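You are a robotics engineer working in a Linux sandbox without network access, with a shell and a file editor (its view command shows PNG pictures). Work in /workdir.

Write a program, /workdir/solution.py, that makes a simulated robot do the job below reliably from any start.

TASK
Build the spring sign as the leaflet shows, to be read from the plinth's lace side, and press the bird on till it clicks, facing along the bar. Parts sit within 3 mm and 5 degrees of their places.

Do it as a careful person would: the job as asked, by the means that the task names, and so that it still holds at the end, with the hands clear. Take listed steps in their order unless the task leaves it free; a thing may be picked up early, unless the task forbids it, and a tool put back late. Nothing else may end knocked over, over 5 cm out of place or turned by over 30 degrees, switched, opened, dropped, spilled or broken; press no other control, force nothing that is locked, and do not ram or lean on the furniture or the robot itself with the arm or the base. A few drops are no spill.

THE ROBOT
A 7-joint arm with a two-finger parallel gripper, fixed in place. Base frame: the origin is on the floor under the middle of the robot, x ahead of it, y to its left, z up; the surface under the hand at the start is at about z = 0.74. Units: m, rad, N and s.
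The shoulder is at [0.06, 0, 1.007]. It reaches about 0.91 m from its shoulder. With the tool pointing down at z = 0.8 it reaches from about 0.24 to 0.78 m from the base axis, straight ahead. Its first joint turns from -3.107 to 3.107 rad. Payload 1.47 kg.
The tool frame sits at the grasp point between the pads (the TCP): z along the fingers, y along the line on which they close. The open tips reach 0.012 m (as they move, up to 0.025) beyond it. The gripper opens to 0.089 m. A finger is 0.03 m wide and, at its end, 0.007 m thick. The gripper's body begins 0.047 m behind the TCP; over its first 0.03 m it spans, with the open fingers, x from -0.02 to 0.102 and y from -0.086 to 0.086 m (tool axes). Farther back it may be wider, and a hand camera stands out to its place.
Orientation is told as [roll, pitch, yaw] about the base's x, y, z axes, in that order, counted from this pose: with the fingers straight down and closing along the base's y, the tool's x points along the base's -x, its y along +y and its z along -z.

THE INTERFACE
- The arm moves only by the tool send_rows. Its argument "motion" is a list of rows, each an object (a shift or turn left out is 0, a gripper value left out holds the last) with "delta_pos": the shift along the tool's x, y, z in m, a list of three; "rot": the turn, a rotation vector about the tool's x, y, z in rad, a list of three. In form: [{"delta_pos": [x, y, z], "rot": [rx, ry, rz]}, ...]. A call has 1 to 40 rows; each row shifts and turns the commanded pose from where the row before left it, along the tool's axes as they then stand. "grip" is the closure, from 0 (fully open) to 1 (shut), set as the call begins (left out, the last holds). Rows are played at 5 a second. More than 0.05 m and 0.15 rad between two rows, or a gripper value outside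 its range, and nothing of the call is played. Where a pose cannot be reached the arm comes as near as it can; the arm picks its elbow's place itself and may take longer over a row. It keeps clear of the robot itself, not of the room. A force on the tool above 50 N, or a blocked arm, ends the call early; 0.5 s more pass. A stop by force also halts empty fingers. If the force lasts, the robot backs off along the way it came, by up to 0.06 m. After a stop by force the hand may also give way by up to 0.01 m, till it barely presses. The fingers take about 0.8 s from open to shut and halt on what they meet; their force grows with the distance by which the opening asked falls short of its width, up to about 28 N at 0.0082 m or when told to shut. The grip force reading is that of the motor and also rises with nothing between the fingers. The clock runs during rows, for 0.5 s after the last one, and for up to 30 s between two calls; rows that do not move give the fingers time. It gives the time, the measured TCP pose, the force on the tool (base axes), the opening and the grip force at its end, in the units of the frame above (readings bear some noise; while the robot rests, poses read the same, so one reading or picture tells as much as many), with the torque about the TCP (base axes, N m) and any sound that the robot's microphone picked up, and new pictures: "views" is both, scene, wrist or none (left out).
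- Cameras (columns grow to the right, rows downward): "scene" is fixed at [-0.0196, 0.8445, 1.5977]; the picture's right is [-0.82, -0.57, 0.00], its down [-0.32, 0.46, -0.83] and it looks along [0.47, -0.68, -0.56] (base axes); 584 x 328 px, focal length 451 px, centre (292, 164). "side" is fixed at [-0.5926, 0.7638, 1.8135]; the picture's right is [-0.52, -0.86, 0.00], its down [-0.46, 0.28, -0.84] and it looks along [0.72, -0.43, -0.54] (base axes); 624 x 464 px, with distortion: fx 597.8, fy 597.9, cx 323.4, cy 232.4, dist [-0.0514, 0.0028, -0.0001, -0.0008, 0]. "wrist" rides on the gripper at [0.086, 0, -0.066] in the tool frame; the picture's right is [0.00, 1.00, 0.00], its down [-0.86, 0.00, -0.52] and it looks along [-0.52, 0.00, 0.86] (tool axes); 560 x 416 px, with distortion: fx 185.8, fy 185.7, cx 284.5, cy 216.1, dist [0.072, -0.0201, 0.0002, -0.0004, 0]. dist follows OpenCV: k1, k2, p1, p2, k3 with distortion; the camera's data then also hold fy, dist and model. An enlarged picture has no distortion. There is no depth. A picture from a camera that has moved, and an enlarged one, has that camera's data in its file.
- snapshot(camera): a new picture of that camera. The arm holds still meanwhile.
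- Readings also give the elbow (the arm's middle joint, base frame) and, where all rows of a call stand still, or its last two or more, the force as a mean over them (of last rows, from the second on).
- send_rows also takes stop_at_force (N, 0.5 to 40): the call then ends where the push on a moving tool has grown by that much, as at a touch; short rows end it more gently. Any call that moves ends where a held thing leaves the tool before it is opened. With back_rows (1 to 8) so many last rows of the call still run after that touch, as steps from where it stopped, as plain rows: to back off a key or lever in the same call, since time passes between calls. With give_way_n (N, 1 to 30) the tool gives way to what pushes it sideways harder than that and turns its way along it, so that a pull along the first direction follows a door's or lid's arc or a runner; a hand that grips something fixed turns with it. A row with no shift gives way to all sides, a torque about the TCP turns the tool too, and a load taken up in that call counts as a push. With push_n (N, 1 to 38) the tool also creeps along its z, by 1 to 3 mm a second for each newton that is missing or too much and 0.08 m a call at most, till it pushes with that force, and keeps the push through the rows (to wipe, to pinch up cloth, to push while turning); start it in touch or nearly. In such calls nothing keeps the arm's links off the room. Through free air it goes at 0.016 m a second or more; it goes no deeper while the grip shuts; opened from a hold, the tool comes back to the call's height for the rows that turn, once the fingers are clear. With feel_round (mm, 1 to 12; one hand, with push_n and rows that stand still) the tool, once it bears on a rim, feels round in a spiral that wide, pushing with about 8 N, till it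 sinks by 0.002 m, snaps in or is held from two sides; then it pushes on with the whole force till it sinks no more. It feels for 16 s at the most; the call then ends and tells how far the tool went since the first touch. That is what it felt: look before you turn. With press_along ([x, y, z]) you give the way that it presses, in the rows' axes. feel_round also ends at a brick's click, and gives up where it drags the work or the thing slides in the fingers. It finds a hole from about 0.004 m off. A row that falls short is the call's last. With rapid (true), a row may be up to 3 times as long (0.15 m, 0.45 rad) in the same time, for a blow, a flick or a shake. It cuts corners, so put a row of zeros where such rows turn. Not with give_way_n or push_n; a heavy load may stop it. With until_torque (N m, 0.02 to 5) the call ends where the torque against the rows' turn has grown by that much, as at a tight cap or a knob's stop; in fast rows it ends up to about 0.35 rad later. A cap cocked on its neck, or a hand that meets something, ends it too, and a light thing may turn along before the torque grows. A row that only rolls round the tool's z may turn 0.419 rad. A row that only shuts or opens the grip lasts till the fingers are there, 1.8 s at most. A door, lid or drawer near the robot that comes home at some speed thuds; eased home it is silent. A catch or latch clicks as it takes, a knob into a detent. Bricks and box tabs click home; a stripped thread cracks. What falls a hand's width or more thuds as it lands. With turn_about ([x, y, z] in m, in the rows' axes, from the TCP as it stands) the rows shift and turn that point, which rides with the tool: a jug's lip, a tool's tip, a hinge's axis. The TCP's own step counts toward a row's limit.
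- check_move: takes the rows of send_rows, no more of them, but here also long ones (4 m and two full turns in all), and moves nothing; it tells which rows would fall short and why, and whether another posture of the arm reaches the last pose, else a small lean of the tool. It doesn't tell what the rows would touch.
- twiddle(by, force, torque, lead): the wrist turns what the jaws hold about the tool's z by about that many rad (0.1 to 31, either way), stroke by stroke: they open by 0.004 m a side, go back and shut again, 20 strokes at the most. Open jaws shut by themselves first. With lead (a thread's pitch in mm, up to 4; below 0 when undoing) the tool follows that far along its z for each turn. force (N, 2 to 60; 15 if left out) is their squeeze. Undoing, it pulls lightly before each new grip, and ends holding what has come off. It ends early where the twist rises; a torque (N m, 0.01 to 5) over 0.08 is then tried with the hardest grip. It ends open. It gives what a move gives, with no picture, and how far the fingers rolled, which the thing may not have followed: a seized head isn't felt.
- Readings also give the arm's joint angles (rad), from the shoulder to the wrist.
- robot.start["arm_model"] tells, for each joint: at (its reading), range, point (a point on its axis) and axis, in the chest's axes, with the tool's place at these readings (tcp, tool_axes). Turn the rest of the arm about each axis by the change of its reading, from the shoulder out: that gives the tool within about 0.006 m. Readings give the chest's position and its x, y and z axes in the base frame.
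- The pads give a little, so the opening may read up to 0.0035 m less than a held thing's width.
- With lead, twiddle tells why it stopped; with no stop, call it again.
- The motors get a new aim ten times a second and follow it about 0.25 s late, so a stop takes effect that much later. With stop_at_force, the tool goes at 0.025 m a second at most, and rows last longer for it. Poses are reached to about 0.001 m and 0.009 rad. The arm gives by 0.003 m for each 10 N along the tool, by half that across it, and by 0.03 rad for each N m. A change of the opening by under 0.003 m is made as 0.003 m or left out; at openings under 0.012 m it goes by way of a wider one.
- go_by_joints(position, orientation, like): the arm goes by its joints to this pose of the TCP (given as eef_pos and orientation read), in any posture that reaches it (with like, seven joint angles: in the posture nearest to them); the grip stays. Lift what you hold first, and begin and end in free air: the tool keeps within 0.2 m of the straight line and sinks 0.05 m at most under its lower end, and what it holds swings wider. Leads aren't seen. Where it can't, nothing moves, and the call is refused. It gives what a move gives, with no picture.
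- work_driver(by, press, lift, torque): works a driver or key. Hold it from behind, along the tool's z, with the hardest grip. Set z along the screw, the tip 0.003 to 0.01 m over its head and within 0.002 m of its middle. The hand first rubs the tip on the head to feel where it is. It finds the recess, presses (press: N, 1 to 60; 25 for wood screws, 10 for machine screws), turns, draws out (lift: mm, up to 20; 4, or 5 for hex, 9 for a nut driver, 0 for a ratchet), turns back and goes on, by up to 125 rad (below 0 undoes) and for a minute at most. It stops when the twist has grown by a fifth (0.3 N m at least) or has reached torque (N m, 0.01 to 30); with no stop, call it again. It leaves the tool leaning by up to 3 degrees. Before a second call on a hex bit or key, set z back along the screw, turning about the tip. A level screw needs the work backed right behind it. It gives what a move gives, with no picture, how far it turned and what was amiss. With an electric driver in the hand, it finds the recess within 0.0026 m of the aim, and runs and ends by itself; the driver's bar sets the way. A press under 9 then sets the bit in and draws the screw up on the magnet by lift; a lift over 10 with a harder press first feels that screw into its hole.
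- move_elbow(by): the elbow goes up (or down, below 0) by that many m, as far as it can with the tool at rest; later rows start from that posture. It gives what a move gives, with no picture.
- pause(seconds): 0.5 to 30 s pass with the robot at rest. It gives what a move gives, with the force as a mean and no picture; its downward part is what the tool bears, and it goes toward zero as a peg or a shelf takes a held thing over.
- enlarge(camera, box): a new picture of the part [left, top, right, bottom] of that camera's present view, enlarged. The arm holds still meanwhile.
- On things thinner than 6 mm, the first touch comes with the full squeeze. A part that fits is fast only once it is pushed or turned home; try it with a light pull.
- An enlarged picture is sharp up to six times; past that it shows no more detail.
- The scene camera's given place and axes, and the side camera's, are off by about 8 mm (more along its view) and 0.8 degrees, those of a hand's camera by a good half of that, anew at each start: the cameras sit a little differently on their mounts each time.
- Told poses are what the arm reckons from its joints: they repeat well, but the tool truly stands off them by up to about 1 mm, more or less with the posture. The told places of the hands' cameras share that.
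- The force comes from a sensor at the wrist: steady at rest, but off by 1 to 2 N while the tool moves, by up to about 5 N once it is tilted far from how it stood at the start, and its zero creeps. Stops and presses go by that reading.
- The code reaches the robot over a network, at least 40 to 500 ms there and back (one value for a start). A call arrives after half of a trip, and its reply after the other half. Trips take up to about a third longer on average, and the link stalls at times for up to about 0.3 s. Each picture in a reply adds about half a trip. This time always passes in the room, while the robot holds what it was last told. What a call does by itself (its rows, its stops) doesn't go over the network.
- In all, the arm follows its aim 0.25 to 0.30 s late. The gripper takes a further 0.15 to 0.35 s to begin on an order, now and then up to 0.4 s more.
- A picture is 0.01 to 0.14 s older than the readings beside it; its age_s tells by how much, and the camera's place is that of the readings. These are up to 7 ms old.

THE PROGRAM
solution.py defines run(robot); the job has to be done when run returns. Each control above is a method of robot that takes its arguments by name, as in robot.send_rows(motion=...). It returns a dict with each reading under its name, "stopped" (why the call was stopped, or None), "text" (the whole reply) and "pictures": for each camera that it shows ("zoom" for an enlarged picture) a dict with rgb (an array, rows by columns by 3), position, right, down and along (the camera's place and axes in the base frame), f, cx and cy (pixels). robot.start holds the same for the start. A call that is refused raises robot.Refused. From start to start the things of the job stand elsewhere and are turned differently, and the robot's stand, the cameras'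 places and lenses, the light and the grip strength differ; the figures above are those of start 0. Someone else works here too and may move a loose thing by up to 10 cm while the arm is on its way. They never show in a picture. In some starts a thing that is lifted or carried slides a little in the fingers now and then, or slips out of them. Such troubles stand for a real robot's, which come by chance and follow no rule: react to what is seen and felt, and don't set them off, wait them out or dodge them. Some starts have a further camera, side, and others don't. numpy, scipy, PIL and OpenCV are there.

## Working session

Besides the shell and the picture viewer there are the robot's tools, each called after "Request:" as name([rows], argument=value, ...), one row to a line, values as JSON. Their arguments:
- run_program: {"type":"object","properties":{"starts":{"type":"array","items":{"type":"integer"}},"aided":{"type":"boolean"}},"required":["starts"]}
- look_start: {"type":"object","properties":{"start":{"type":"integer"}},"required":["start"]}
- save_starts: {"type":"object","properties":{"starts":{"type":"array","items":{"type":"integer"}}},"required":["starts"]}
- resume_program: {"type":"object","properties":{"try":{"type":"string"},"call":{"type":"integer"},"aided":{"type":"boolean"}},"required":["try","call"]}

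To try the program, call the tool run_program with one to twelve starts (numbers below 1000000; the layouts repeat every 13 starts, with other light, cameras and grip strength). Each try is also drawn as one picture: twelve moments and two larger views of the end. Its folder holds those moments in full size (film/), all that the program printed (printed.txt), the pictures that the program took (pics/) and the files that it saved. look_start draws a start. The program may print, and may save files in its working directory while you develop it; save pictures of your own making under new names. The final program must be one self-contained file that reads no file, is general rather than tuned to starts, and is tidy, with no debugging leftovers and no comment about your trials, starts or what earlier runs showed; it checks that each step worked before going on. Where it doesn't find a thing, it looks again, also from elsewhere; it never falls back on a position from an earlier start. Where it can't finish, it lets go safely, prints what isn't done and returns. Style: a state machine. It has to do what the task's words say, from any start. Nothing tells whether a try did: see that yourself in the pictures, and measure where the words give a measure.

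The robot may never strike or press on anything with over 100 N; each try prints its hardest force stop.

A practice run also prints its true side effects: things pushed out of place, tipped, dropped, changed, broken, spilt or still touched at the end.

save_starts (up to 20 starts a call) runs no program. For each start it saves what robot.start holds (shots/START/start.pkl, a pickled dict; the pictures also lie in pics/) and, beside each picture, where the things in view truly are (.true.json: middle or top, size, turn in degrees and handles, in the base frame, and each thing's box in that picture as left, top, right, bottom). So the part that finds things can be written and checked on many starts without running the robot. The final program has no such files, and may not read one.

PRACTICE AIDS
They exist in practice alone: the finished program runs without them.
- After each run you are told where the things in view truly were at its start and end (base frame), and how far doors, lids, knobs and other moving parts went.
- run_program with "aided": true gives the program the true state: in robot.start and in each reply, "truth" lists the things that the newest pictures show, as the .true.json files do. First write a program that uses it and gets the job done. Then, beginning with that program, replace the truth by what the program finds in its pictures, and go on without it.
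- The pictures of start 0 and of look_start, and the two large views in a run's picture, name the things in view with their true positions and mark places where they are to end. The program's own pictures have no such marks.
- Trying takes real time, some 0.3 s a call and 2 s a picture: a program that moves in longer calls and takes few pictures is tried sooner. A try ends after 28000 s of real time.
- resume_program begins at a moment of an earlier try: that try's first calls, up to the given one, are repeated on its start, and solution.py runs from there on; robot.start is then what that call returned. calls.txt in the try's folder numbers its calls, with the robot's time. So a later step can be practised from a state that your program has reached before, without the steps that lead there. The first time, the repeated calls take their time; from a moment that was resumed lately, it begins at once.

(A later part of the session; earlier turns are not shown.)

Request:
run_program(starts=[83,84,85,86,89,91])

```text
start 83: the program ran to its end; ended at 716 s after 360 calls; force stops 0; side effects: none; picture: runs/040_start83/film.png
truly, at the start (base frame, m): pink letter middle [0.553, -0.446, 0.782], turned -110.0 degrees; yellow letter middle [0.609, 0.403, 0.782], turned -80.0 degrees; teal letter middle [0.596, -0.363, 0.782], turned -23.0 degrees; wooden tulip middle [0.39, 0.064, 0.783], turned 149.0 degrees; purple letter middle [0.719, -0.25, 0.782], turned 101.0 degrees; blue letter middle [0.811, 0.329, 0.782], turned -153.0 degrees; sign post middle [0.66, 0.282, 0.806], turned -57.0 degrees; sign post middle [0.687, 0.24, 0.806], turned -57.0 degrees; hello bar middle [0.715, -0.007, 0.762], turned -87.0 degrees; wooden bird middle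 [0.418, -0.189, 0.749], turned -158.0 degrees; sign plinth middle [0.637, 0.005, 0.756], turned -79.0 degrees
truly, at the end (base frame, m): pink letter middle [0.611, 0.12, 0.798], turned -79.0 degrees; yellow letter middle [0.62, 0.074, 0.798], turned -79.0 degrees; teal letter middle [0.63, 0.026, 0.798], turned -79.0 degrees; wooden tulip middle [0.639, -0.021, 0.799], turned 102.0 degrees; purple letter middle [0.649, -0.068, 0.798], turned -79.0 degrees; blue letter middle [0.927, 0.342, 0.749], turned -149.0 degrees; sign post middle [0.66, 0.282, 0.806], turned -57.0 degrees; sign post middle [0.687, 0.24, 0.806], turned -57.0 degrees; hello bar middle [0.715, -0.007, 0.762], turned -87.0 degrees; wooden bird middle [0.418, -0.189, 0.749], turned -158.0 degrees; sign plinth middle [0.635, 0.003, 0.756], turned -79.0 degrees; post holder middle [0.673, 0.261, 0.752], turned -57.0 degrees
Trouble while trying to bring the part over where it is to go: injected
Trouble while trying to bring the part over where it is to go: injected
Trouble while trying to draw a part that can't be grasped into the open: the G is out of the hand's reach
Trouble while trying to draw a part that can't be grasped into the open: the G is out of the hand's reach
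Trouble while trying to draw a part that can't be grasped into the open: the G is out of the hand's reach
Trouble while trying to draw a part that can't be grasped into the open: the G is out of the hand's reach
Trouble while trying to draw a part that can't be grasped into the open: the G is out of the hand's reach
Trouble while trying to draw a part that can't be grasped into the open: the G is out of the hand's reach
Trouble while trying to draw a part that can't be grasped into the open: the G is out of the hand's reach
Trouble while trying to draw a part that can't be grasped into the open: the G is out of the hand's reach
Trouble while trying to draw a part that can't be grasped into the open: the G is out of the hand's reach
Not done: G, left post, right post, bar, bird.

start 84: the program ran to its end; ended at 1414 s after 654 calls; force stops 0; side effects: none; picture: runs/040_start84/film.png
truly, at the start (base frame, m): pink letter middle [0.803, -0.265, 0.782], turned -74.0 degrees; yellow letter middle [0.397, 0.264, 0.782], turned -98.0 degrees; teal letter middle [0.756, -0.169, 0.782], turned 152.0 degrees; wooden tulip middle [0.473, 0.181, 0.783], turned -97.0 degrees; purple letter middle [0.581, -0.308, 0.782], turned 117.0 degrees; blue letter middle [0.702, 0.274, 0.782], turned -140.0 degrees; sign post middle [0.622, 0.341, 0.806], turned -74.0 degrees; sign post middle [0.636, 0.293, 0.806], turned -74.0 degrees; hello bar middle [0.704, 0.066, 0.762], turned -65.0 degrees; wooden bird middle [0.512, -0.132, 0.749], turned 56.0 degrees; sign plinth middle [0.637, 0.005, 0.756], turned -79.0 degrees
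truly, at the end (base frame, m): pink letter middle [0.614, 0.122, 0.798], turned -79.0 degrees; yellow letter middle [0.624, 0.075, 0.798], turned -79.0 degrees; teal letter middle [0.633, 0.029, 0.798], turned -79.0 degrees; wooden tulip middle [0.642, -0.019, 0.799], turned 101.0 degrees; purple letter middle [0.651, -0.066, 0.798], turned -79.0 degrees; blue letter middle [0.66, -0.113, 0.798], turned -79.0 degrees; sign post middle [0.667, -0.15, 0.816], turned 101.0 degrees; sign post middle [0.607, 0.159, 0.816], turned 101.0 degrees; hello bar middle [0.637, 0.004, 0.884], turned -79.0 degrees; wooden bird middle [0.637, 0.005, 0.92], turned -79.0 degrees; sign plinth middle [0.637, 0.005, 0.756], turned -79.0 degrees
Trouble while trying to bring the part over where it is to go: injected
Trouble while trying to bring the part over where it is to go: injected
Trouble while trying to bring the part over where it is to go: injected
The sign is built.

start 85: the program ran to its end; ended at 1892 s after 924 calls; force stops 0; side effects: none; picture: runs/040_start85/film.png
truly, at the start (base frame, m): pink letter middle [0.597, -0.405, 0.782], turned -148.0 degrees; yellow letter middle [0.42, 0.15, 0.782], turned -131.0 degrees; teal letter middle [0.523, -0.121, 0.782], turned -20.0 degrees; wooden tulip middle [0.487, 0.278, 0.783], turned 31.0 degrees; purple letter middle [0.669, -0.257, 0.782], turned 23.0 degrees; blue letter middle [0.745, 0.4, 0.782], turned -85.0 degrees; sign post middle [0.651, 0.35, 0.806], turned -42.0 degrees; sign post middle [0.688, 0.316, 0.806], turned -42.0 degrees; hello bar middle [0.699, -0.01, 0.762], turned -79.0 degrees; wooden bird middle [0.8, -0.219, 0.749], turned -40.0 degrees; sign plinth middle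 [0.637, 0.005, 0.756], turned -79.0 degrees; post holder middle [0.669, 0.333, 0.752], turned -42.0 degrees
truly, at the end (base frame, m): pink letter middle [0.615, 0.122, 0.798], turned -79.0 degrees; yellow letter middle [0.624, 0.075, 0.798], turned -79.0 degrees; teal letter middle [0.633, 0.028, 0.798], turned -79.0 degrees; wooden tulip middle [0.642, -0.019, 0.799], turned -79.0 degrees; purple letter middle [0.651, -0.066, 0.798], turned -79.0 degrees; blue letter middle [0.661, -0.113, 0.798], turned -79.0 degrees; sign post middle [0.607, 0.159, 0.816], turned -100.0 degrees; sign post middle [0.667, -0.15, 0.816], turned 22.0 degrees; hello bar middle [0.636, 0.005, 0.884], turned -79.0 degrees; wooden bird middle [0.887, -0.148, 0.75], turned 30.0 degrees; sign plinth middle [0.637, 0.005, 0.756], turned -79.0 degrees
Trouble while trying to bring the part over where it is to go: injected
Trouble while trying to bring the part over where it is to go: injected
Trouble while trying to bring the part over where it is to go: injected
Trouble while trying to bring the part over where it is to go: injected
Not done: bird.

start 86: the program ran to its end; ended at 853 s after 245 calls; force stops 0; side effects: none; picture: runs/040_start86/film.png
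truly, at the start (base frame, m): pink letter middle [0.855, -0.229, 0.782], turned 65.0 degrees; yellow letter middle [0.812, 0.355, 0.782], turned 130.0 degrees; teal letter middle [0.533, -0.15, 0.782], turned -135.0 degrees; wooden tulip middle [0.421, -0.026, 0.783], turned 103.0 degrees; purple letter middle [0.478, -0.08, 0.782], turned -67.0 degrees; blue letter middle [0.478, 0.2, 0.782], turned 52.0 degrees; sign post middle [0.689, 0.293, 0.806], turned -82.0 degrees; sign post middle [0.696, 0.243, 0.806], turned -82.0 degrees; hello bar middle [0.752, -0.053, 0.762], turned -85.0 degrees; wooden bird middle [0.488, -0.221, 0.749], turned -176.0 degrees; post holder middle [0.693, 0.268, 0.752], turned -82.0 degrees
truly, at the end (base frame, m): pink letter middle [0.922, -0.212, 0.761], turned -123.0 degrees; yellow letter middle [0.812, 0.355, 0.782], turned 130.0 degrees; teal letter middle [0.533, -0.15, 0.782], turned -135.0 degrees; wooden tulip middle [0.421, -0.026, 0.783], turned 103.0 degrees; purple letter middle [0.478, -0.08, 0.782], turned -67.0 degrees; blue letter middle [0.478, 0.2, 0.782], turned 52.0 degrees; sign post middle [0.689, 0.293, 0.806], turned -82.0 degrees; sign post middle [0.696, 0.243, 0.806], turned -82.0 degrees; hello bar middle [0.752, -0.053, 0.762], turned -85.0 degrees; wooden bird middle [0.488, -0.221, 0.749], turned -176.0 degrees; sign plinth middle [0.637, 0.004, 0.756], turned -79.0 degrees
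Trouble while trying to bring the part over where it is to go: injected
Trouble while trying to draw a part that can't be grasped into the open: the S is out of the hand's reach
Trouble while trying to draw a part that can't be grasped into the open: the S is out of the hand's reach
Trouble while trying to draw a part that can't be grasped into the open: the S is out of the hand's reach
Trouble while trying to draw a part that can't be grasped into the open: the S is out of the hand's reach
Trouble while trying to draw a part that can't be grasped into the open: the S is out of the hand's reach
Trouble while trying to draw a part that can't be grasped into the open: the S is out of the hand's reach
Trouble while trying to draw a part that can't be grasped into the open: the S is out of the hand's reach
Not done: S, P, R, tulip, N, G, left post, right post, bar, bird.

start 89: the program ran to its end; ended at 1619 s after 720 calls; force stops 0; side effects: none; picture: runs/040_start89/film.png
truly, at the start (base frame, m): pink letter middle [0.615, -0.313, 0.782], turned -73.0 degrees; yellow letter middle [0.469, 0.066, 0.782], turned -107.0 degrees; teal letter middle [0.576, -0.485, 0.782], turned -151.0 degrees; wooden tulip middle [0.481, 0.168, 0.783], turned -151.0 degrees; purple letter middle [0.465, -0.365, 0.782], turned 50.0 degrees; blue letter middle [0.605, 0.339, 0.782], turned 53.0 degrees; sign post middle [0.786, 0.244, 0.806], turned -44.0 degrees; sign post middle [0.822, 0.209, 0.806], turned -44.0 degrees; hello bar middle [0.715, -0.086, 0.762], turned -87.0 degrees; wooden bird middle [0.617, -0.421, 0.749], turned -51.0 degrees; sign plinth middle [0.637, -0.066, 0.756], turned -79.0 degrees
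truly, at the end (base frame, m): pink letter middle [0.613, 0.049, 0.798], turned -79.0 degrees; yellow letter middle [0.622, 0.002, 0.798], turned -79.0 degrees; teal letter middle [0.631, -0.045, 0.798], turned -79.0 degrees; wooden tulip middle [0.64, -0.092, 0.799], turned 100.0 degrees; purple letter middle [0.648, -0.14, 0.798], turned -79.0 degrees; blue letter middle [0.657, -0.186, 0.798], turned -80.0 degrees; sign post middle [0.606, 0.086, 0.816], turned 10.0 degrees; sign post middle [0.664, -0.223, 0.816], turned 45.0 degrees; hello bar middle [0.635, -0.069, 0.884], turned -79.0 degrees; wooden bird middle [0.635, -0.068, 0.92], turned -79.0 degrees; sign plinth middle [0.635, -0.068, 0.756], turned -80.0 degrees
Trouble while trying to bring the part over where it is to go: injected
Trouble while trying to bring the part over where it is to go: injected
Trouble while trying to bring the part over where it is to go: injected
Trouble while trying to bring the part over where it is to go: injected
Trouble while trying to bring the part over where it is to go: stopped in row 13: the held thing left the tool
Trouble while trying to bring the part over where it is to go: injected
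The sign is built.

start 91: the program ran to its end; ended at 1169 s after 557 calls; force stops 0; side effects: none; picture: runs/040_start91/film.png
truly, at the start (base frame, m): pink letter middle [0.819, -0.216, 0.782], turned 98.0 degrees; yellow letter middle [0.482, 0.239, 0.782], turned 58.0 degrees; teal letter middle [0.64, -0.251, 0.782], turned -117.0 degrees; wooden tulip middle [0.376, 0.057, 0.783], turned -104.0 degrees; purple letter middle [0.603, -0.372, 0.782], turned -102.0 degrees; blue letter middle [0.553, 0.27, 0.782], turned 149.0 degrees; sign post middle [0.647, 0.361, 0.806], turned -83.0 degrees; sign post middle [0.653, 0.312, 0.806], turned -83.0 degrees; hello bar middle [0.707, 0.036, 0.762], turned -83.0 degrees; wooden bird middle [0.748, -0.291, 0.749], turned -129.0 degrees
truly, at the end (base frame, m): pink letter middle [0.615, 0.122, 0.798], turned -79.0 degrees; yellow letter middle [0.624, 0.075, 0.798], turned -79.0 degrees; teal letter middle [0.633, 0.028, 0.798], turned -79.0 degrees; wooden tulip middle [0.642, -0.019, 0.799], turned -79.0 degrees; purple letter middle [0.651, -0.066, 0.798], turned -79.0 degrees; blue letter middle [0.66, -0.113, 0.798], turned -79.0 degrees; sign post middle [0.667, -0.15, 0.816], turned -56.0 degrees; sign post middle [0.607, 0.159, 0.816], turned -79.0 degrees; hello bar middle [0.637, 0.005, 0.884], turned 101.0 degrees; wooden bird middle [0.637, 0.006, 0.92], turned -79.0 degrees; sign plinth middle [0.637, 0.005, 0.756], turned -79.0 degrees
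Trouble while trying to bring the part over where it is to go: injected
Trouble while trying to bring the part over where it is to go: injected
Trouble while trying to bring the part over where it is to go: injected
Trouble while trying to bring the part over where it is to go: injected
The sign is built.
```

```bash
cd /workdir && ls && wc -l dev/*.py && md5sum final_v1.py solution.py && ./nt 040 85 | tail -60
```

```text
build.sh
dev
dev_old1
dev_old2
dev_old3
dev_old4
dev_old5
dev_old6
final_v1.py
lay.py
mkfinal.py
mkfresh.py
mkresume.py
mont.py
nt
pics
runs
shots
solution.py
start0
v
    96 dev/a_geom.py
   152 dev/b_solid.py
    86 dev/c_cat.py
   234 dev/d_view.py
    32 dev/e1.py
    35 dev/e10.py
    49 dev/e2.py
    43 dev/e3.py
    16 dev/e4.py
    23 dev/e5.py
   157 dev/e6.py
    84 dev/e7.py
    24 dev/e8.py
    14 dev/e9.py
   317 dev/e_find.py
     7 dev/ed.py
   211 dev/f_arm.py
   475 dev/g_plan.py
   728 dev/h_machine.py
    55 dev/kin0.py
    26 dev/lib.py
    43 dev/lib2.py
    19 dev/t1.py
     9 dev/t10.py
    30 dev/t11.py
    10 dev/t12.py
    10 dev/t13.py
     6 dev/t14.py
    14 dev/t15.py
    22 dev/t16.py
     8 dev/t17.py
    23 dev/t18.py
    11 dev/t19.py
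    12 dev/t2.py
    16 dev/t20.py
    16 dev/t21.py
    22 dev/t22.py
    16 dev/t23.py
    41 dev/t24.py
    12 dev/t25.py
    13 dev/t26.py
    18 dev/t27.py
    17 dev/t28.py
    18 dev/t29.py
    63 dev/t3.py
    15 dev/t30.py
    11 dev/t31.py
    13 dev/t32.py
     9 dev/t33.py
    11 dev/t34.py
    26 dev/t35.py
    16 dev/t36.py
    16 dev/t37.py
    13 dev/t38.py
     6 dev/t39.py
    22 dev/t4.py
     8 dev/t40.py
     6 dev/t41.py
     6 dev/t42.py
    18 dev/t43.py
    18 dev/t44.py
    19 dev/t45.py
    14 dev/t46.py
    14 dev/t47.py
    11 dev/t5.py
    42 dev/t6.py
    23 dev/t7.py
     9 dev/t8.py
    24 dev/t9.py
     8 dev/v1.py
    12 dev/x1.py
     5 dev/x2.py
    22 dev/x3.py
    25 dev/x4.py
    24 dev/x5.py
     7 dev/xr.py
    72 dev/z_note.py
  3878 total
51ee52e4ad26ff0acf61eb38381b1d41  final_v1.py
8e2b6433f8d61d558c7be96d2b892fcc  solution.py
    wiped [ 835.4 -191.2  766. ] F [-0.6  1.   2.8]
981 c825 dragged bird: (-28.8 -15.1 -14.4 | 0 0 0) [-0.6  1.   2.8] 
989 c831 located bird: lead 0.46 (893.3 -175.0 750.9 | -90.9 -27.5 16.8) #144 #145
991 c831 planned bird: none
994 c831 drag bird: (864.0 -174.3 778.8 | -141.6 -35.7 -76.7) [-121.2  -70.     0. ]
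997 c836 touched bird: (1.6 0.7 -1.7 | 0.3 -0.1 -0.3) [-2.6 -0.8 -0.5]
998 c837 touched bird: (0.8 1.6 -1.4 | 0.3 0.1 -0.3) [-6.5 -0.5  5.5]
    wiped [ 848.5 -183.2  771.8] F [-2.4 -0.4 -1.1]
    wiped [ 835.3 -191.3  766.1] F [0.8 1.  4.7]
999 c839 dragged bird: (-28.8 -15.2 -14.1 | 0 0 0) [0.8 1.  4.7] 
1006 c845 located bird: lead 0.44 (894.4 -174.1 751.1 | -91.2 -27.1 16.5) #146 #147
1008 c845 planned bird: none
1011 c845 drag bird: (862.0 -174.8 776.6 | -134.0 -33.2 -86.0) [-121.2  -70.     0. ]
1014 c849 touched bird: (2.5 -0.3 -0.7 | 0 -0.2 0.1) [-2.6 -1.4 -0.6]
1015 c850 touched bird: (1.1 0.9 -1.2 | 0 0.1 0.1) [-7.  -0.7  6.1]
    wiped [ 847.2 -183.8  770.9] F [-2.4 -0.8 -1.5]
    wiped [ 833.1 -191.7  763.9] F [0.3 0.5 3.5]
1015 c852 dragged bird: (-28.8 -15.7 -14.1 | 0 0 0) [0.3 0.5 3.5] 
1023 c858 located bird: lead 0.50 (894.6 -173.2 751.0 | -91.3 -27.4 16.5) #148 #149
1025 c858 planned bird: none
1028 c858 drag bird: (862.5 -174.1 776.4 | -134.0 -33.5 -86.1) [-121.2  -70.     0. ]
1032 c862 touched bird: (1.9 -0.1 -1.5 | 0 -0.1 0) [-2.9 -1.  -0.9]
1032 c863 touched bird: (1.5 1.1 -1.5 | 0 0.3 -0.1) [-6.7 -0.5  5.8]
    wiped [ 847.4 -183.1  770.2] F [-2.7 -0.7 -1.6]
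    wiped [ 834.2 -191.3  763.8] F [0.1 0.4 3.8]
1033 c865 dragged bird: (-28.2 -15.8 -14.5 | 0 0 0) [0.1 0.4 3.8] 
1041 c871 located bird: lead 0.26 (895.2 -173.0 751.1 | -91.6 -27.2 17.0) #150 #151
1043 c871 planned bird: none
1046 c871 drag bird: (862.8 -173.9 776.6 | -134.1 -33.7 -86.2) [-121.2  -70.     0. ]
1050 c875 touched bird: (2.7 -0.7 -0.6 | -0.3 0.1 0.2) [-2.8 -0.9 -0.8]
1050 c876 touched bird: (1.4 0.5 -1.0 | -0.4 0.5 0.1) [-4.1 -1.1  5.2]
    wiped [ 847.7 -182.   770.5] F [-2.6 -0.8 -1.4]
    wiped [ 834.5 -189.8  763.8] F [0.2 0.9 3.9]
1051 c878 dragged bird: (-28.3 -15.3 -14.4 | 0 0 0) [0.2 0.9 3.9] 
1061 c884 located bird: lead 0.41 (895.7 -172.0 751.0 | -91.1 -27.6 17.0) #152 #153
1064 c884 planned bird: none
1067 c884 drag bird: (862.0 -172.6 772.1 | 70.6 118.6 65.8) [ -6.5 -24.1   0. ]
1071 c888 touched bird: (-0.3 0.9 -0.5 | -0.1 -0.3 0) [-2.6 -0.6 -0.6]
1071 c889 touched bird: (-1.7 -0.4 -0.7 | -0.4 -0.4 0) [-4.1 -1.4  5. ]
    wiped [ 859.  -185.2  770.2] F [-4.3 -0.3  4. ]
    wiped [ 855.8 -196.4  765.4] F [-2.2 -0.6 -1.3]
1072 c891 dragged bird: (-6.4 -22.0 -6.7 | 0 0 0) [-2.2 -0.6 -1.3] 
1080 c897 located bird: lead 0.37 (897.7 -169.6 752.5 | -96.5 -25.6 21.8) #154 #155
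1082 c897 planned bird: none
1085 c897 drag bird: (864.5 -170.5 777.9 | -134.1 -35.5 -86.8) [-121.2  -70.     0. ]
1089 c901 touched bird: (0.9 0.4 -0.6 | 0 -0.1 0.1) [-2.7 -1.1 -0.7]
1089 c902 touched bird: (0 1.3 -0.5 | -0.1 0.3 0) [-4.2 -1.7  4.6]
    wiped [ 849.2 -178.6  770.5] F [-2.7 -0.7 -1.3]
    wiped [ 835.5 -186.6  763.8] F [0.4 0.6 3.6]
1090 c904 dragged bird: (-29.2 -14.8 -14.3 | 0 0 0) [0.4 0.6 3.6] 
1097 c910 located bird: lead 0.44 (898.3 -168.5 751.1 | -90.0 -29.1 17.8) #156 #157
1099 c910 planned bird: none
1102 c910 drag bird: (865.8 -170.4 776.6 | -134.1 -36.0 -86.9) [-121.2  -70.     0. ]
1105 c914 touched bird: (1.7 0.3 -1.5 | -0.1 0.2 -0.1) [-2.8 -0.8 -1. ]
1106 c915 touched bird: (1.2 1.0 -1.5 | 0 0.2 0.2) [-6.7 -0.4  5.5]
    wiped [ 850.2 -180.3  770.3] F [-2.7 -0.6 -1.4]
    wiped [ 837.3 -187.1  764. ] F [0.8 0.1 3.7]
1106 c917 dragged bird: (-28.3 -15.4 -14.3 | 0 0 0) [0.8 0.1 3.7] 
1114 c923 located bird: lead 0.49 (898.6 -167.6 751.4 | -90.2 -28.9 18.2) #158 #159
1116 c923 planned bird: none
```

```bash
cd /workdir && cat dev/g_plan.py
```

```text
# ---------------------------------------------------------------- keeping clear

FAR_APART = 40 * MM
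CLEAR_MIDDLE, CLEAR_HALF = (0, -0.33), (1.3, 0.66)    # the wrist picture above the fingers, as slopes


def box_gaps(boxes, halves, bodies):
    """For each row of boxes (frames, and half sizes), its least gap to the things (shape and pose)."""
    gaps = np.full(len(boxes), FAR_APART)
    if not len(boxes) or not bodies:
        return gaps
    others = np.concatenate([pose @ shape.boxes for shape, pose in bodies])
    sizes = np.concatenate([shape.halves for shape, _ in bodies])
    offsets = np.einsum("knmi,mij->knmj", boxes[:, :, None, :3, 3] - others[:, :3, 3], others[:, :3, :3], optimize=True)
    rough = np.linalg.norm(np.maximum(np.abs(offsets) - sizes, 0), axis=3) - np.linalg.norm(halves, axis=1)[:, None]
    k, n, m = np.nonzero(rough < FAR_APART)
    own = boxes[k, n, :3, :3].transpose(0, 2, 1) @ others[m, :3, :3]
    fixed = np.broadcast_to(np.eye(3), own.shape)
    crossed = np.cross(own[:, :, None], fixed[:, None]).reshape(-1, 9, 3)
    lines = unit(np.concatenate([own, fixed, crossed + 1e-6], 1))
    between = (np.abs(lines @ offsets[k, n, m, :, None]) - np.abs(lines) @ sizes[m, :, None]
               - np.abs(lines @ own.transpose(0, 2, 1)) @ halves[n, :, None])
    np.minimum.at(gaps, k, between.max(axis=(1, 2), initial=-1))
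    return gaps


def gap_to(shape, pose, bodies):
    return box_gaps(pose @ shape.boxes[None], shape.halves, bodies)[0]


def lowest_points(boxes, halves):
    return (boxes[..., 2, 3] - (np.abs(boxes[..., 2, :3]) * halves).sum(-1)).min(-1)


def hand_boxes(tools, opening, load=None):
    """The boxes of the hand, the wrist and the load (its shape, and its pose in the tool) at each tool pose."""
    hand, tools = hand_shape(opening), np.asarray(tools)
    boxes, halves = [tools[:, None] @ hand.boxes, wrist_links(tools)[0][:, None]], [hand.halves, [WRIST_HALF]]
    if load:
        boxes.append(tools[:, None] @ load[1] @ load[0].boxes)
        halves.append(load[0].halves)
    return np.concatenate(boxes, 1), np.concatenate(halves)


def within_reach(tool):
    """The pose, drawn in toward the shoulder as far as the arm needs."""
    while wrist_links(tool[None])[1][0] > WRIST_REACH - 5 * MM:
        tool = shifted(tool, 5 * MM * unit((SHOULDER - tool[:3, 3]) * (1, 1, 0.3)))
    return tool


def swept(start, goal, spin):
    """Row poses from start to goal, with the heading turning by spin."""
    (lean, heading), (last_lean, _) = lean_and_heading(start), lean_and_heading(goal)
    count = int(max(apart(start, goal)[0] / (30 * MM), (abs(spin) + np.linalg.norm(last_lean - lean)) / 0.12)) + 1
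    return [frame(start[:3, 3] + s * (goal[:3, 3] - start[:3, 3]),
                  rot(lean + s * (last_lean - lean)) @ tool_axes(heading + s * spin))
            for s in np.arange(1, count + 1) / count]


def routes(arm, goal, bodies, floor, load=None):
    """For each way of turning, row poses up, across and down to the goal, as low as clears things and floor."""
    start = arm.tool
    turn = wrap(lean_and_heading(goal)[1] - lean_and_heading(start)[1])
    roll = arm.joints[6] + bearing_of(goal[:3, 3]) - bearing_of(start[:3, 3])
    spins = sorted(turn + 2 * np.pi * np.array([-1, 0, 1]), key=lambda s: max(abs(roll - s), 3.0) + 0.01 * abs(s))
    for spin in spins[:2]:
        for height in np.arange(min(start[2, 3], goal[2, 3]), max(start[2, 3], 1.2), 25 * MM):
            a, b = (within_reach(raised(T, height - T[2, 3])) if height > T[2, 3] else T for T in (start, goal))
            boxes, halves = hand_boxes([a] + swept(a, b, spin), arm.opening, load)
            if lowest_points(boxes, halves).min() > floor and box_gaps(boxes, halves, bodies).min() > 18 * MM:
                yield swept(start, a, 0) * (a is not start) + swept(a, b, spin) + swept(b, goal, 0) * (b is not goal)
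                break


def viewpoint(arm, shape, pose, direction, bodies, floor, hiders):
    """A tool pose whose camera sees all of the shape from about that direction, or None."""
    point, distance = apply(pose, shape.middle), 0.21 + 0.3 * shape.radius
    ways = np.array([UP] + [rot((0, 0, a * DEG)) @ rot((0, b * DEG, 0)) @ UP
                            for a in range(0, 360, 20) for b in (15, 30, 45)])
    ways = ways[[not any(hider.hides(apply(inv(at), [point]), apply(inv(at), point + distance * way))[0]
                         for hider, at in hiders) for way in ways]]
    outward, heading, mount = bearing_of(point), lean_and_heading(arm.tool)[1], arm.camera.mount
    corners, options = apply(pose, shape.box_corners()) - point, []
    for turn in np.arange(-120, 121, 30) * DEG:
        for tilt in (0, 0.3, 0.6):
            R = tool_axes(outward + turn, tilt)
            for way in ways:
                x, y, z = -way @ R @ mount[:3, :3]
                if abs(x) < 0.6 * z and -0.7 * z < y < 0.1 * z:
                    place = point + distance * way - R @ mount[:3, 3]
                    seen = (corners - distance * way) @ R @ mount[:3, :3]
                    cut_off = np.abs(seen[:, :2] / np.maximum(seen[:, 2:], MM) - CLEAR_MIDDLE) - CLEAR_HALF
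                    cost = (3 * np.linalg.norm(way - direction) + 0.1 * abs(turn) + 0.3 * abs(x)
                            + 0.15 * abs(wrap(outward + turn - heading)) + 20 * max(abs(place[1]) - 0.45, 0)
                            + 4 * max(cut_off.max(), 0))
                    options.append((cost, frame(place, R)))
    costs, tools = np.array([cost for cost, _ in options]), np.array([tool for _, tool in options]).reshape(-1, 4, 4)
    boxes, halves = hand_boxes(tools, arm.opening)
    free = np.flatnonzero((wrist_links(tools)[1] < WRIST_REACH - 10 * MM) & (lowest_points(boxes, halves) > floor))
    best, least = None, np.inf
    for k in sorted(free[box_gaps(boxes[free], halves, bodies) > 25 * MM], key=costs.item):
        if costs[k] < least and (cost := costs[k] + 3 * arm.kinematics.strain(tools[k])) < least:
            best, least = tools[k], cost
    return best


# ---------------------------------------------------------------- grasps

HALF_TURNS = [np.eye(4), turned(z=np.pi)]


class Grasp:
    """Where the tool sits in a part's frame, the part's width there, and how poor a hold that is.

    final is the added cost of fitting the part with this grasp, None if it only serves for moving it.
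    A slanted grasp comes in askew, and the pads tip the part as they close.
    """

    def __init__(self, tool, width, opening, cost, final):
        self.tool, self.width, self.opening, self.cost, self.final = tool, width, opening, cost, final
        self.entry = tool

    def slanted(self, angle):
        pivot = frame((tip_of(self.width) - 8 * MM) * UP)
        other = Grasp(self.tool, self.width, self.opening + 6 * MM, self.cost + 8 * abs(angle), self.final)
        other.entry = self.tool @ pivot @ turned(x=angle) @ inv(pivot)
        return other


def way_in(tools, up=UP):
    """The way up from a grasp that keeps the pads clear of a part: upright, unless the part leans."""
    closing = tools[..., :3, 1]
    return unit(up - (closing @ up)[..., None] * closing)


def pinches(closing, width, bearing, angles, floors=(), least=0.4, final=None, cost=0.0, gap=9, down=-UP):
    """Grasps that close along an axis of the part, with the fingers leaning from down by each of the angles.

    The pads cover as much of the bearing points as they can (that share at least) and stay off the
    floors, given as (normal, offset).  final gives the cost of fitting from the angle and the camera's side.
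    """
    across, grasps = np.abs(np.cross(closing, down)), []
    shifts = np.array([(a, b) for a in np.arange(-24, 25) for b in np.arange(-20, 30, 0.5)])
    for angle in angles:
        z = np.sin(angle * DEG) * across + np.cos(angle * DEG) * down
        x = np.cross(closing, z)
        tips = bearing.mean(0) + shifts @ [x, z]
        for normal, offset in floors:
            tips = tips[tips @ normal - 16 * abs(x @ normal) - (width / 2 + 7) * abs(closing @ normal) >= offset]
        sideways, back = np.abs((tips @ x)[:, None] - bearing @ x), (tips @ z)[:, None] - bearing @ z
        cover = np.clip(np.minimum(16 - sideways, np.minimum(back, 41 - back)) / 4, 0, 1).mean(1)
        if len(tips) and cover.max() >= least:
            tip = tips[np.argmax(cover - 1e-4 * (back.mean(1) + sideways.mean(1)))]
            for side in (1, -1):
                tool = frame(tip * MM - tip_of(width * MM) * z, np.c_[side * x, side * closing, z])
                grasps.append(Grasp(tool, width * MM, (width + 2 * gap) * MM, cost + 0.5 * (1 - cover.max()),
                                    final and final(angle, np.sign(side * x @ across))))
    return grasps


def patch(axis, u0, u1, z0, z1):
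    """Points (mm) of a rectangle in the plane of that axis and z."""
    return np.array([u * axis + z * UP for u in np.linspace(u0, u1, 7) for z in np.linspace(z0, z1, 7)])


def floor_of(shape, rest, margin=2.2):
    """The table as a floor in the frame of a part that rests that way."""
    return rest[2, :3], (shape.corners @ rest[2, :3]).min() / MM + margin


class Part(Thing):
    """A thing to be fitted: its place on the plinth, how deep it sinks there, and how it can be held."""

    def __init__(self, name, shape, colours, rests, place, sink, grasps, likenesses=(np.eye(4),), details=()):
        super().__init__(name, shape, colours, rests, likenesses)
        self.place, self.sink, self.grasps = place, sink, grasps
        self.stops = rests[1:] if shape is POST else rests    # the rests that it may be left in
        self.details = details    # small features that need a picture of their own

    @lru_cache(None)
    def fouled_grasps(self, up):
        """With that direction of the part pointing up, which grasps the open hand can't come down to."""
        fouled = []
        for grasp in self.grasps:
            hand, way = hand_shape(grasp.opening), way_in(grasp.tool, unit(up))
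            X = np.vstack([self.shape.edges[0][::4] - height * MM * way for height in range(0, 61, 10)])
            off = np.abs(apply(inv(grasp.entry), X)[:, None] - hand.boxes[:, :3, 3]) - hand.halves
            fouled.append(off.max(2).min() < 1.5 * MM)
        return np.array(fouled)

    def distrust(self, grasp):
        """Make the grasp, and those much like it, less likely to be chosen again."""
        for other in self.grasps:
            distance, angle = apart(other.entry, grasp.entry)
            other.cost += 0.8 * (distance < 10 * MM and angle < 0.15)


def letter_part(name, slot):
    shape, tulip = LETTERS[name], name == "tulip"
    rests = [np.eye(4), turned(x=93.6 * DEG), turned(x=-93.6 * DEG), turned(y=90 * DEG), turned(y=-90 * DEG)]
    standing, back, face = (floor_of(shape, rest) for rest in rests[:3])
    right, left = (floor_of(shape, rest, 4.5) for rest in rests[3:])
    figure, base = patch(X_AXIS, -12, 12, 43, 76), patch(Y_AXIS, -9, 9, 1, 19)
    breadth, brow = (28, patch(Y_AXIS, -4, 4, 72, 80)) if tulip else (42, patch(Y_AXIS, -4, 4, 61, 71))
    leans = range(-50, 51, 5)

    def final(angle, side):
        return 0.03 * abs(angle) if side > 0 and abs(angle) <= 15 else None

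    high = pinches(Y_AXIS, 12, patch(X_AXIS, -10, 10, 68, 80), leans, cost=0.4, gap=10)
    high += pinches(X_AXIS, breadth, brow, leans, cost=0.5)
    grasps = pinches(Y_AXIS, 12, figure, leans, final=final, gap=10) + high
    grasps += [grasp.slanted(sign * 10 * DEG) for grasp in high for sign in (1, -1)]
    grasps += pinches(X_AXIS, 44, base, leans, [standing], 0.2, cost=0.3)
    for sign, side, flat in ((1, right, face), (-1, left, back)):
        grasps += pinches(Y_AXIS, 12, figure, sign * np.arange(30, 121, 10), [side], cost=0.1)
        grasps += pinches(Y_AXIS, 12, figure, sign * np.arange(45, 136, 15), [(side[0], side[1] + 15)], 0.25,
                          cost=0.7, gap=6)
        grasps += pinches(Y_AXIS, 20, patch(X_AXIS, -18, 18, 1, 19), sign * np.arange(90, 161, 10), [side], 0.3, cost=0.8)
        grasps += pinches(X_AXIS, 44, base, sign * np.arange(25, 71, 5), [standing, flat], 0.08, cost=0.3)
        grasps += pinches(X_AXIS, 44, base, sign * np.arange(50, 131, 10), [flat], 0.2, cost=0.3)
        grasps += pinches(X_AXIS, 44, base, sign * np.arange(60, 181, 15), [(flat[0], flat[1] + 4)], 0.2,
                          cost=0.9, gap=6)
        grasps += pinches(X_AXIS, breadth, brow, sign * np.arange(60, 121, 15), [flat], 0.3, cost=1.0, gap=6)
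    place = frame((SLOT_X[slot], 0, PLINTH_TOP - SLOT_DEPTH))
    return Part(name, shape, [p.colour for p in shape.prisms[:-1]], rests, place, SLOT_DEPTH, grasps,
                HALF_TURNS if tulip else HALF_TURNS[:1])


def post_part(name, hole):
    rests = [np.eye(4), turned(y=90 * DEG)]
    top, lying = patch(X_AXIS, 0, 0, 92, 119), [floor_of(POST, rests[1], 1.7)]
    grasps = pinches(Y_AXIS, 12, top, range(-45, 46, 5), final=lambda angle, side: 0.01 * abs(angle))
    grasps += pinches(Y_AXIS, 12, top, range(30, 71, 5), lying, 0.08, cost=0.3,
                      final=lambda angle, side: 0.01 * angle + 0.6 * (side < 0))
    grasps += pinches(Y_AXIS, 12, patch(X_AXIS, 0, 0, 50, 70), range(50, 131, 10), lying, 0.08)
    for low in (52, 78, 104):
        grasps += pinches(Y_AXIS, 12, patch(X_AXIS, 0, 0, low, low + 16), range(60, 121, 15), lying, 0.08,
                          cost=0.8, gap=4)
    ends = [np.eye(4), frame(POST_LENGTH * UP) @ turned(x=np.pi)]
    likenesses = [end @ turned(z=a * DEG) for end in ends for a in range(0, 360, 15)]
    place = frame((HOLE_X[hole], 0, PLINTH_TOP - HOLE_DEPTH))
    return Part(name, POST, ["pale"], rests, place, HOLE_DEPTH, grasps, likenesses, [POST_TOP])


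def bar_part():
    """A bar that lies on its side is righted by way of standing it on its end."""
    rests, grasps = [np.eye(4), turned(x=90 * DEG), turned(y=90 * DEG)], []
    for (cost, low), gap in product(((0.0, 10), (0.15, 18), (0.4, 25), (1.0, 30)), (6, 3.5)):
        grasps += pinches(Y_AXIS, 22, patch(X_AXIS, -10, 10, low, 35), (-15, 0, 15), gap=gap,
                          cost=cost + 0.3 * (gap < 6), final=lambda angle, side: 0.03 * abs(angle))
    grasps += [grasp.slanted(angle * DEG) for grasp in grasps for angle in (-14, -7, 7, 14)]
    for leans, rest in (((-50, -40, 40, 50), np.eye(4)), ((-140, -130, 130, 140), turned(x=np.pi))):
        grasps += pinches(Y_AXIS, 22, patch(X_AXIS, -10, 10, 10, 25), leans, [floor_of(BEAM, rest)], cost=0.5, gap=6)
    for side, x, (cost, low, gap) in product((1, -1), (-32, 32), ((0.3, -6, 6), (1.0, 4, 4))):
        bearing = np.array([(x + u, side * y, 17.75) for u in (-8, 0, 8) for y in np.linspace(low, 10, 5)])
        grasps += pinches(UP, 35.5, bearing, (-50, -40, 0, 40, 50), [floor_of(BEAM, turned(x=side * 90 * DEG))],
                          cost=cost, gap=gap, down=-side * Y_AXIS)
    place = frame((0, 0, PLINTH_TOP - HOLE_DEPTH + POST_LENGTH - BAR_HOLE_DEPTH))
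    return Part("bar", BAR, ["white"], rests, place, BAR_HOLE_DEPTH, grasps, HALF_TURNS, [PEG])


def bird_part(bar):
    rests = [np.eye(4), turned(x=99 * DEG), turned(x=-99 * DEG)]
    beak_and_tail = np.array([(0, -2, 36), (0, 2, 36), (0, -4, 39.5), (0, 4, 39.5)])
    head_and_foot = np.array([(x, y, 22.25) for x in (6, 10, 14) for y in (-3, 0, 3)])
    grasps = pinches(Y_AXIS, 12, patch(X_AXIS, -10, 12, 17, 36), range(-40, 41, 10), [(UP, 14)], gap=10,
                     final=lambda angle, side: (0.0 if side > 0 else 0.2) if angle == 0 else None)
    for sign, rest in ((-1, rests[1]), (1, rests[2])):
        floor = [floor_of(BIRD, rest, 1.7)]
        grasps += pinches(X_AXIS, 55, beak_and_tail, sign * np.arange(25, 141, 5), floor, 0.2, cost=0.3, gap=7)
        grasps += pinches(rest[1, :3].round(6) * sign, 44.5, head_and_foot, range(-45, 46, 5), floor, 0.2,
                          cost=0.8, gap=8, down=-rest[2, :3])
    return Part("bird", BIRD, ["orange"], rests, raised(bar.place, BAR_HEIGHT), PEG_HEIGHT, grasps)


# ---------------------------------------------------------------- choosing the next move of a part

REGRASP_COST = 3.0
LIFT = 50 * MM


def tool_costs(tools, ways, grasp_width, opening, bodies, level):
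    """How awkward each tool pose is for taking or leaving a part along its way up; infinite where it can't be."""
    z, rise = tools[:, :3, 2], np.zeros_like(tools)
    rise[:, :3, 3] = ways
    tilt = np.arccos(np.clip(-z[:, 2], -1, 1))
    outward = unit((tools[:, :3, 3] - SHOULDER) * (1, 1, 0))
    inward = np.maximum(-(z * outward).sum(1), 0)
    stretch = np.maximum(wrist_links(tools)[1], wrist_links(tools + LIFT * rise)[1])
    costs = (0.4 * tilt ** 2 + 2 * inward + 15 * np.maximum(stretch - 0.615, 0) + 10 * np.maximum(0.3 - stretch, 0)
             + 0.3 * ((tools[:, :3, 0] * outward).sum(1) < -0.95))
    usable = np.flatnonzero((tilt < 68 * DEG) & (inward < 0.65) & (stretch < WRIST_REACH) & (stretch > 0.24))
    over_table = lowest_points(*hand_boxes(tools[usable], grasp_width)) - level
    costs[usable] += 1.5 * (over_table < 1.2 * MM)
    usable = usable[over_table > 0.3 * MM]
    gaps = np.full(len(tools), -1.0)
    gaps[usable] = FAR_APART
    for height in (0, LIFT / 2, LIFT, 2 * LIFT):
        boxes, halves = hand_boxes(tools[usable] + height * rise[usable], opening)
        gaps[usable] = np.minimum(gaps[usable], box_gaps(boxes, halves, bodies))
        usable = usable[gaps[usable] > 1.5 * MM]
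    return np.where(gaps > 1.5 * MM, costs + 2.5 * np.maximum(1 - gaps / (12 * MM), 0) ** 2, np.inf)


def grasp_costs(part, poses, bodies, level, wanted=None, taking=False):
    """The cost of each of the part's grasps (columns) at each of the poses (rows)."""
    costs = np.full((len(poses), len(part.grasps)), np.inf)
    chosen = [k for k in range(len(part.grasps)) if wanted is None or wanted[k]]
    for width, opening in {(part.grasps[k].width, part.grasps[k].opening) for k in chosen}:
        group = [k for k in chosen if part.grasps[k].width == width and part.grasps[k].opening == opening]
        square = np.array([part.grasps[k].tool for k in group])
        held = np.array([part.grasps[k].entry for k in group]) if taking else square
        for first in range(0, len(poses), 12):
            batch = np.array(poses[first:first + 12])[:, None]
            tools, squares = ((batch @ T).reshape(-1, 4, 4) for T in (held, square))
            costs[first:first + 12, group] = tool_costs(tools, way_in(squares), width, opening, bodies,
                                                        level).reshape(-1, len(group))
    fouled = [part.fouled_grasps(tuple(pose[2, :3].round(1))) for pose in poses]
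    costs[np.array(fouled, bool).reshape(costs.shape)] = np.inf
    return costs + [grasp.cost for grasp in part.grasps]


def free_spots(near, bodies, table, count=3):
    """Roomy spots on the table within easy reach, those near the given point first."""
    spots = np.array([(x, y, table.level + 20 * MM) for x in np.arange(0.34, 0.66, 0.02)
                      for y in np.arange(-0.44, 0.45, 0.02)])
    spots = spots[[table.margin(spot) > 90 * MM and 0.36 < np.hypot(*(spot - SHOULDER)[:2]) < 0.64 for spot in spots]]
    room = np.full(len(spots), 0.12)
    for shape, pose in bodies:
        local = apply(inv(pose), spots)
        room = np.minimum(room, np.linalg.norm(local - np.clip(local, shape.lo, shape.hi), axis=1))
    chosen = []
    for k in np.argsort(0.08 * np.linalg.norm(spots - near, axis=1) - room):
        if room[k] > 45 * MM and all(np.linalg.norm(spots[k] - spot) > 0.12 for spot in chosen):
            chosen.append(spots[k])
    return chosen[:count]


def roomy(part, poses, bodies, table):
    """Those of the poses at which the part is well on the table and clear of the things."""
    gaps = box_gaps(np.array(poses).reshape(-1, 1, 4, 4) @ part.shape.boxes, part.shape.halves, bodies)
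    return [pose for pose, gap in zip(poses, gaps) if gap > 15 * MM
            and min(map(table.margin, apply(pose, [part.shape.lo, part.shape.hi]))) > 30 * MM]


def rest_poses(part, rests, bodies, table):
    """Poses in which the part may be set down on the way."""
    choices = product(free_spots(part.pose[:3, 3], bodies, table), rests, np.arange(0, 360, 30) * DEG)
    return roomy(part, [part.resting(rest, yaw, spot, table.level) for spot, rest, yaw in choices], bodies, table)


class Move:
    """Take the part at one pose with a grasp, and leave it at another; final if that is its place."""

    def __init__(self, grasp, start, end, final):
        self.grasp, self.start, self.end, self.final = grasp, start, end, final


def cheapest_move(part, starts, taking, ends, leaving, places, kinematics):
    """The move of least cost that the arm can reach, or None.  The first few ends are the part's places."""
    checked = set()
    while np.isfinite(total := taking.min(0) + leaving.min(0, initial=np.inf)).any():
        g = total.argmin()
        i, j, grasp = taking[:, g].argmin(), leaving[:, g].argmin(), part.grasps[g]
        if ("taking", i, g) not in checked:
            checked.add(("taking", i, g))
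            taking[i, g] += 2 * kinematics.strain(starts[i] @ grasp.entry)
        elif ("leaving", j, g) not in checked:
            checked.add(("leaving", j, g))
            leaving[j, g] += 2 * kinematics.strain(ends[j] @ grasp.tool)
        else:
            note("cost", None, total[g])
            return Move(grasp, starts[i], ends[j], bool(j < places))
    return None


def plan_move(part, place, bodies, table, kinematics, direct=False):
    """The first move of the cheapest way to the place, setting the part down between grasps if need be."""
    starts = [part.pose @ turn for turn in part.likenesses]
    places = [place @ turn for turn in part.likenesses if turn[2, 2] > 0]
    final = np.array([np.inf if grasp.final is None else grasp.final for grasp in part.grasps])
    taking = grasp_costs(part, starts, bodies, table.level, taking=True)
    ends, leaving = places, grasp_costs(part, places, bodies, table.level, np.isfinite(final)) + final
    if not direct and (taking.min(0) + leaving.min(0)).min() > REGRASP_COST:
        stops = rest_poses(part, part.stops, bodies, table)
        onward = leaving.min(0)
        square = np.array([grasp.entry is grasp.tool for grasp in part.grasps])
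        at_stops = grasp_costs(part, stops, bodies, table.level, square | np.isfinite(taking.min(0)))
        for _ in range(3):
            by_stop = at_stops + (at_stops + onward)[:, square].min(1, keepdims=True) + REGRASP_COST
            onward = np.minimum(onward, by_stop.min(0, initial=np.inf))
        ends, leaving = places + stops, np.vstack([leaving, by_stop])
    return cheapest_move(part, starts, taking, ends, leaving, len(places), kinematics)


def plan_shift(part, bodies, later, table, kinematics):
    """A short move that keeps the part easy to take once the things stand as they will later; None if needless."""
    offsets = sorted(product(range(-60, 61, 30), range(-70, 71, 10)), key=lambda xy: np.hypot(*xy))
    stops = roomy(part, [part.pose @ frame((x * MM, y * MM, 0)) for x, y in offsets], bodies, table)
    here, *there = grasp_costs(part, [part.pose, *stops], later, table.level, taking=True).min(1)
    if here < min(there, default=np.inf) + 1.0:
        return None
    taking = grasp_costs(part, [part.pose], bodies, table.level, taking=True)
    leaving = grasp_costs(part, stops, bodies, table.level, np.isfinite(taking[0]))
    leaving += np.array([[cost + 4 * apart(part.pose, stop)[0]] for cost, stop in zip(there, stops)]).reshape(-1, 1)
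    return cheapest_move(part, [part.pose], taking, stops, leaving, 0, kinematics)


def fingertip_poses(part):
    """Tool poses that set the shut fingertips on top of the part."""
    X, shape = apply(part.pose, part.shape.edges[0]), part.shape
    length = np.where(shape.hi - shape.lo == max(shape.hi - shape.lo), shape.hi - shape.lo, 0)
    leans = [np.zeros(3)] + [tilt * rot((0, 0, a * DEG)) @ X_AXIS for tilt in (0.2, 0.4, 0.6, 0.85, 1.0, 1.15)
                             for a in range(0, 360, 30)]
    along, poses = np.arctan2(*(part.pose[1::-1, :3] @ length)), []
    for share in (0, 0.15, -0.15, 0.3, -0.3):
        spot = apply(part.pose, shape.middle + share * length)
        distances = np.linalg.norm((X - spot)[:, :2], axis=1)
        near = X[distances < max(12 * MM, distances.min() + 4 * MM)]
        top = near[near[:, 2] > near[:, 2].max() - MM].mean(0)
        for lean, heading in product(leans, along + np.arange(8) * np.pi / 4):
            R = rot(lean) @ tool_axes(heading)
            lowest = np.r_[np.clip(-5 * R[2, :2], -1, 1) * (13 * MM, 5 * MM), tip_of(0)]
            poses.append((abs(share), frame(top - R @ lowest, R)))
    return np.array([off for off, _ in poses]), np.array([pose for _, pose in poses])


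def plan_drag(part, bodies, table, kinematics, tried):
    """Where to set the fingertips on a part that can't be grasped, and how far to draw it; or None.

    It is drawn to where it can be grasped, or else toppled, and not along the ways that were tried before.
    """
    def gaps(shift):
        way = np.array([shifted(part.pose, s * shift) for s in np.linspace(0, 1, 9)])
        return box_gaps(way[:, None] @ part.shape.boxes, part.shape.halves, bodies)

    def price(shift, taking):
        height, width = np.ptp(apply(part.pose, part.shape.corners) @ np.c_[UP, unit(shift)], axis=0)
        return (min(taking, 9 if height > 1.5 * width else 12) + 12 * np.linalg.norm(shift) - 80 * gaps(shift)[-1]
                + sum(2 * max(unit(shift) @ unit(before), 0) ** 2 for before in tried))

    shifts = [far * MM * rot((0, 0, a * DEG)) @ X_AXIS for far in (25, 50, 90, 140) for a in range(0, 360, 15)]
    shifts = [shift for shift in shifts if gaps(shift).min() > min(gaps(shift)[0], 3 * MM) - MM
              and table.margin(apply(part.pose, part.shape.middle) + shift) > 70 * MM]
    takings = grasp_costs(part, [shifted(part.pose, shift) for shift in shifts], bodies, table.level, taking=True)
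    off_middle, tools = fingertip_poses(part)
    costs = tool_costs(tools, UP, 0, 0, bodies, table.level) + 5 * off_middle
    handy, options = np.argsort(costs)[:min(np.isfinite(costs).sum(), 60)], []
    for shift, taking in zip(shifts, takings.min(1)):
        on_the_way = [tool_costs(tools[handy] + frame(s * shift) - np.eye(4), UP, 0, 0, bodies, table.level)
                      for s in (0.25, 0.5, 0.75, 1)]
        total = price(shift, taking) + costs[handy] + np.max(on_the_way, 0) + np.abs(tools[handy, :3, 1] @ unit(shift))
        options += [(cost, tool, shift) for cost, tool in zip(total, tools[handy]) if np.isfinite(cost)]
    return next(((tool, shift) for _, tool, shift in sorted(options, key=lambda option: option[0])
                 if kinematics.strain(tool) + kinematics.strain(shifted(tool, shift)) < 0.3), None)


def plan_clearing(part, bodies, table, kinematics):
    """A move of a part that is in the way to a free spot, or None."""
    starts = [part.pose @ turn for turn in part.likenesses]
    taking = grasp_costs(part, starts, bodies, table.level, taking=True)
    stops = rest_poses(part, part.stops, bodies + [part.body], table)
    leaving = grasp_costs(part, stops, bodies, table.level, np.isfinite(taking).any(0))
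    leaving += np.array([2.0 * (stop[2, :3] @ part.pose[2, :3] < 0.9) for stop in stops]).reshape(-1, 1)
    return cheapest_move(part, starts, taking, stops, leaving, 0, kinematics)


def plan_leaving(grasp, held, ends, bodies, level, kinematics):
    """The best of the poses to leave a part at, as it really sits in the fingers; or None."""
    tools = np.array(ends).reshape(-1, 4, 4) @ inv(held)
    costs = tool_costs(tools, UP, grasp.width, grasp.opening, bodies, level - 4 * MM)
    return next((ends[k] for k in np.argsort(costs)
                 if np.isfinite(costs[k]) and kinematics.posture(tools[k]) is not None), None)
```

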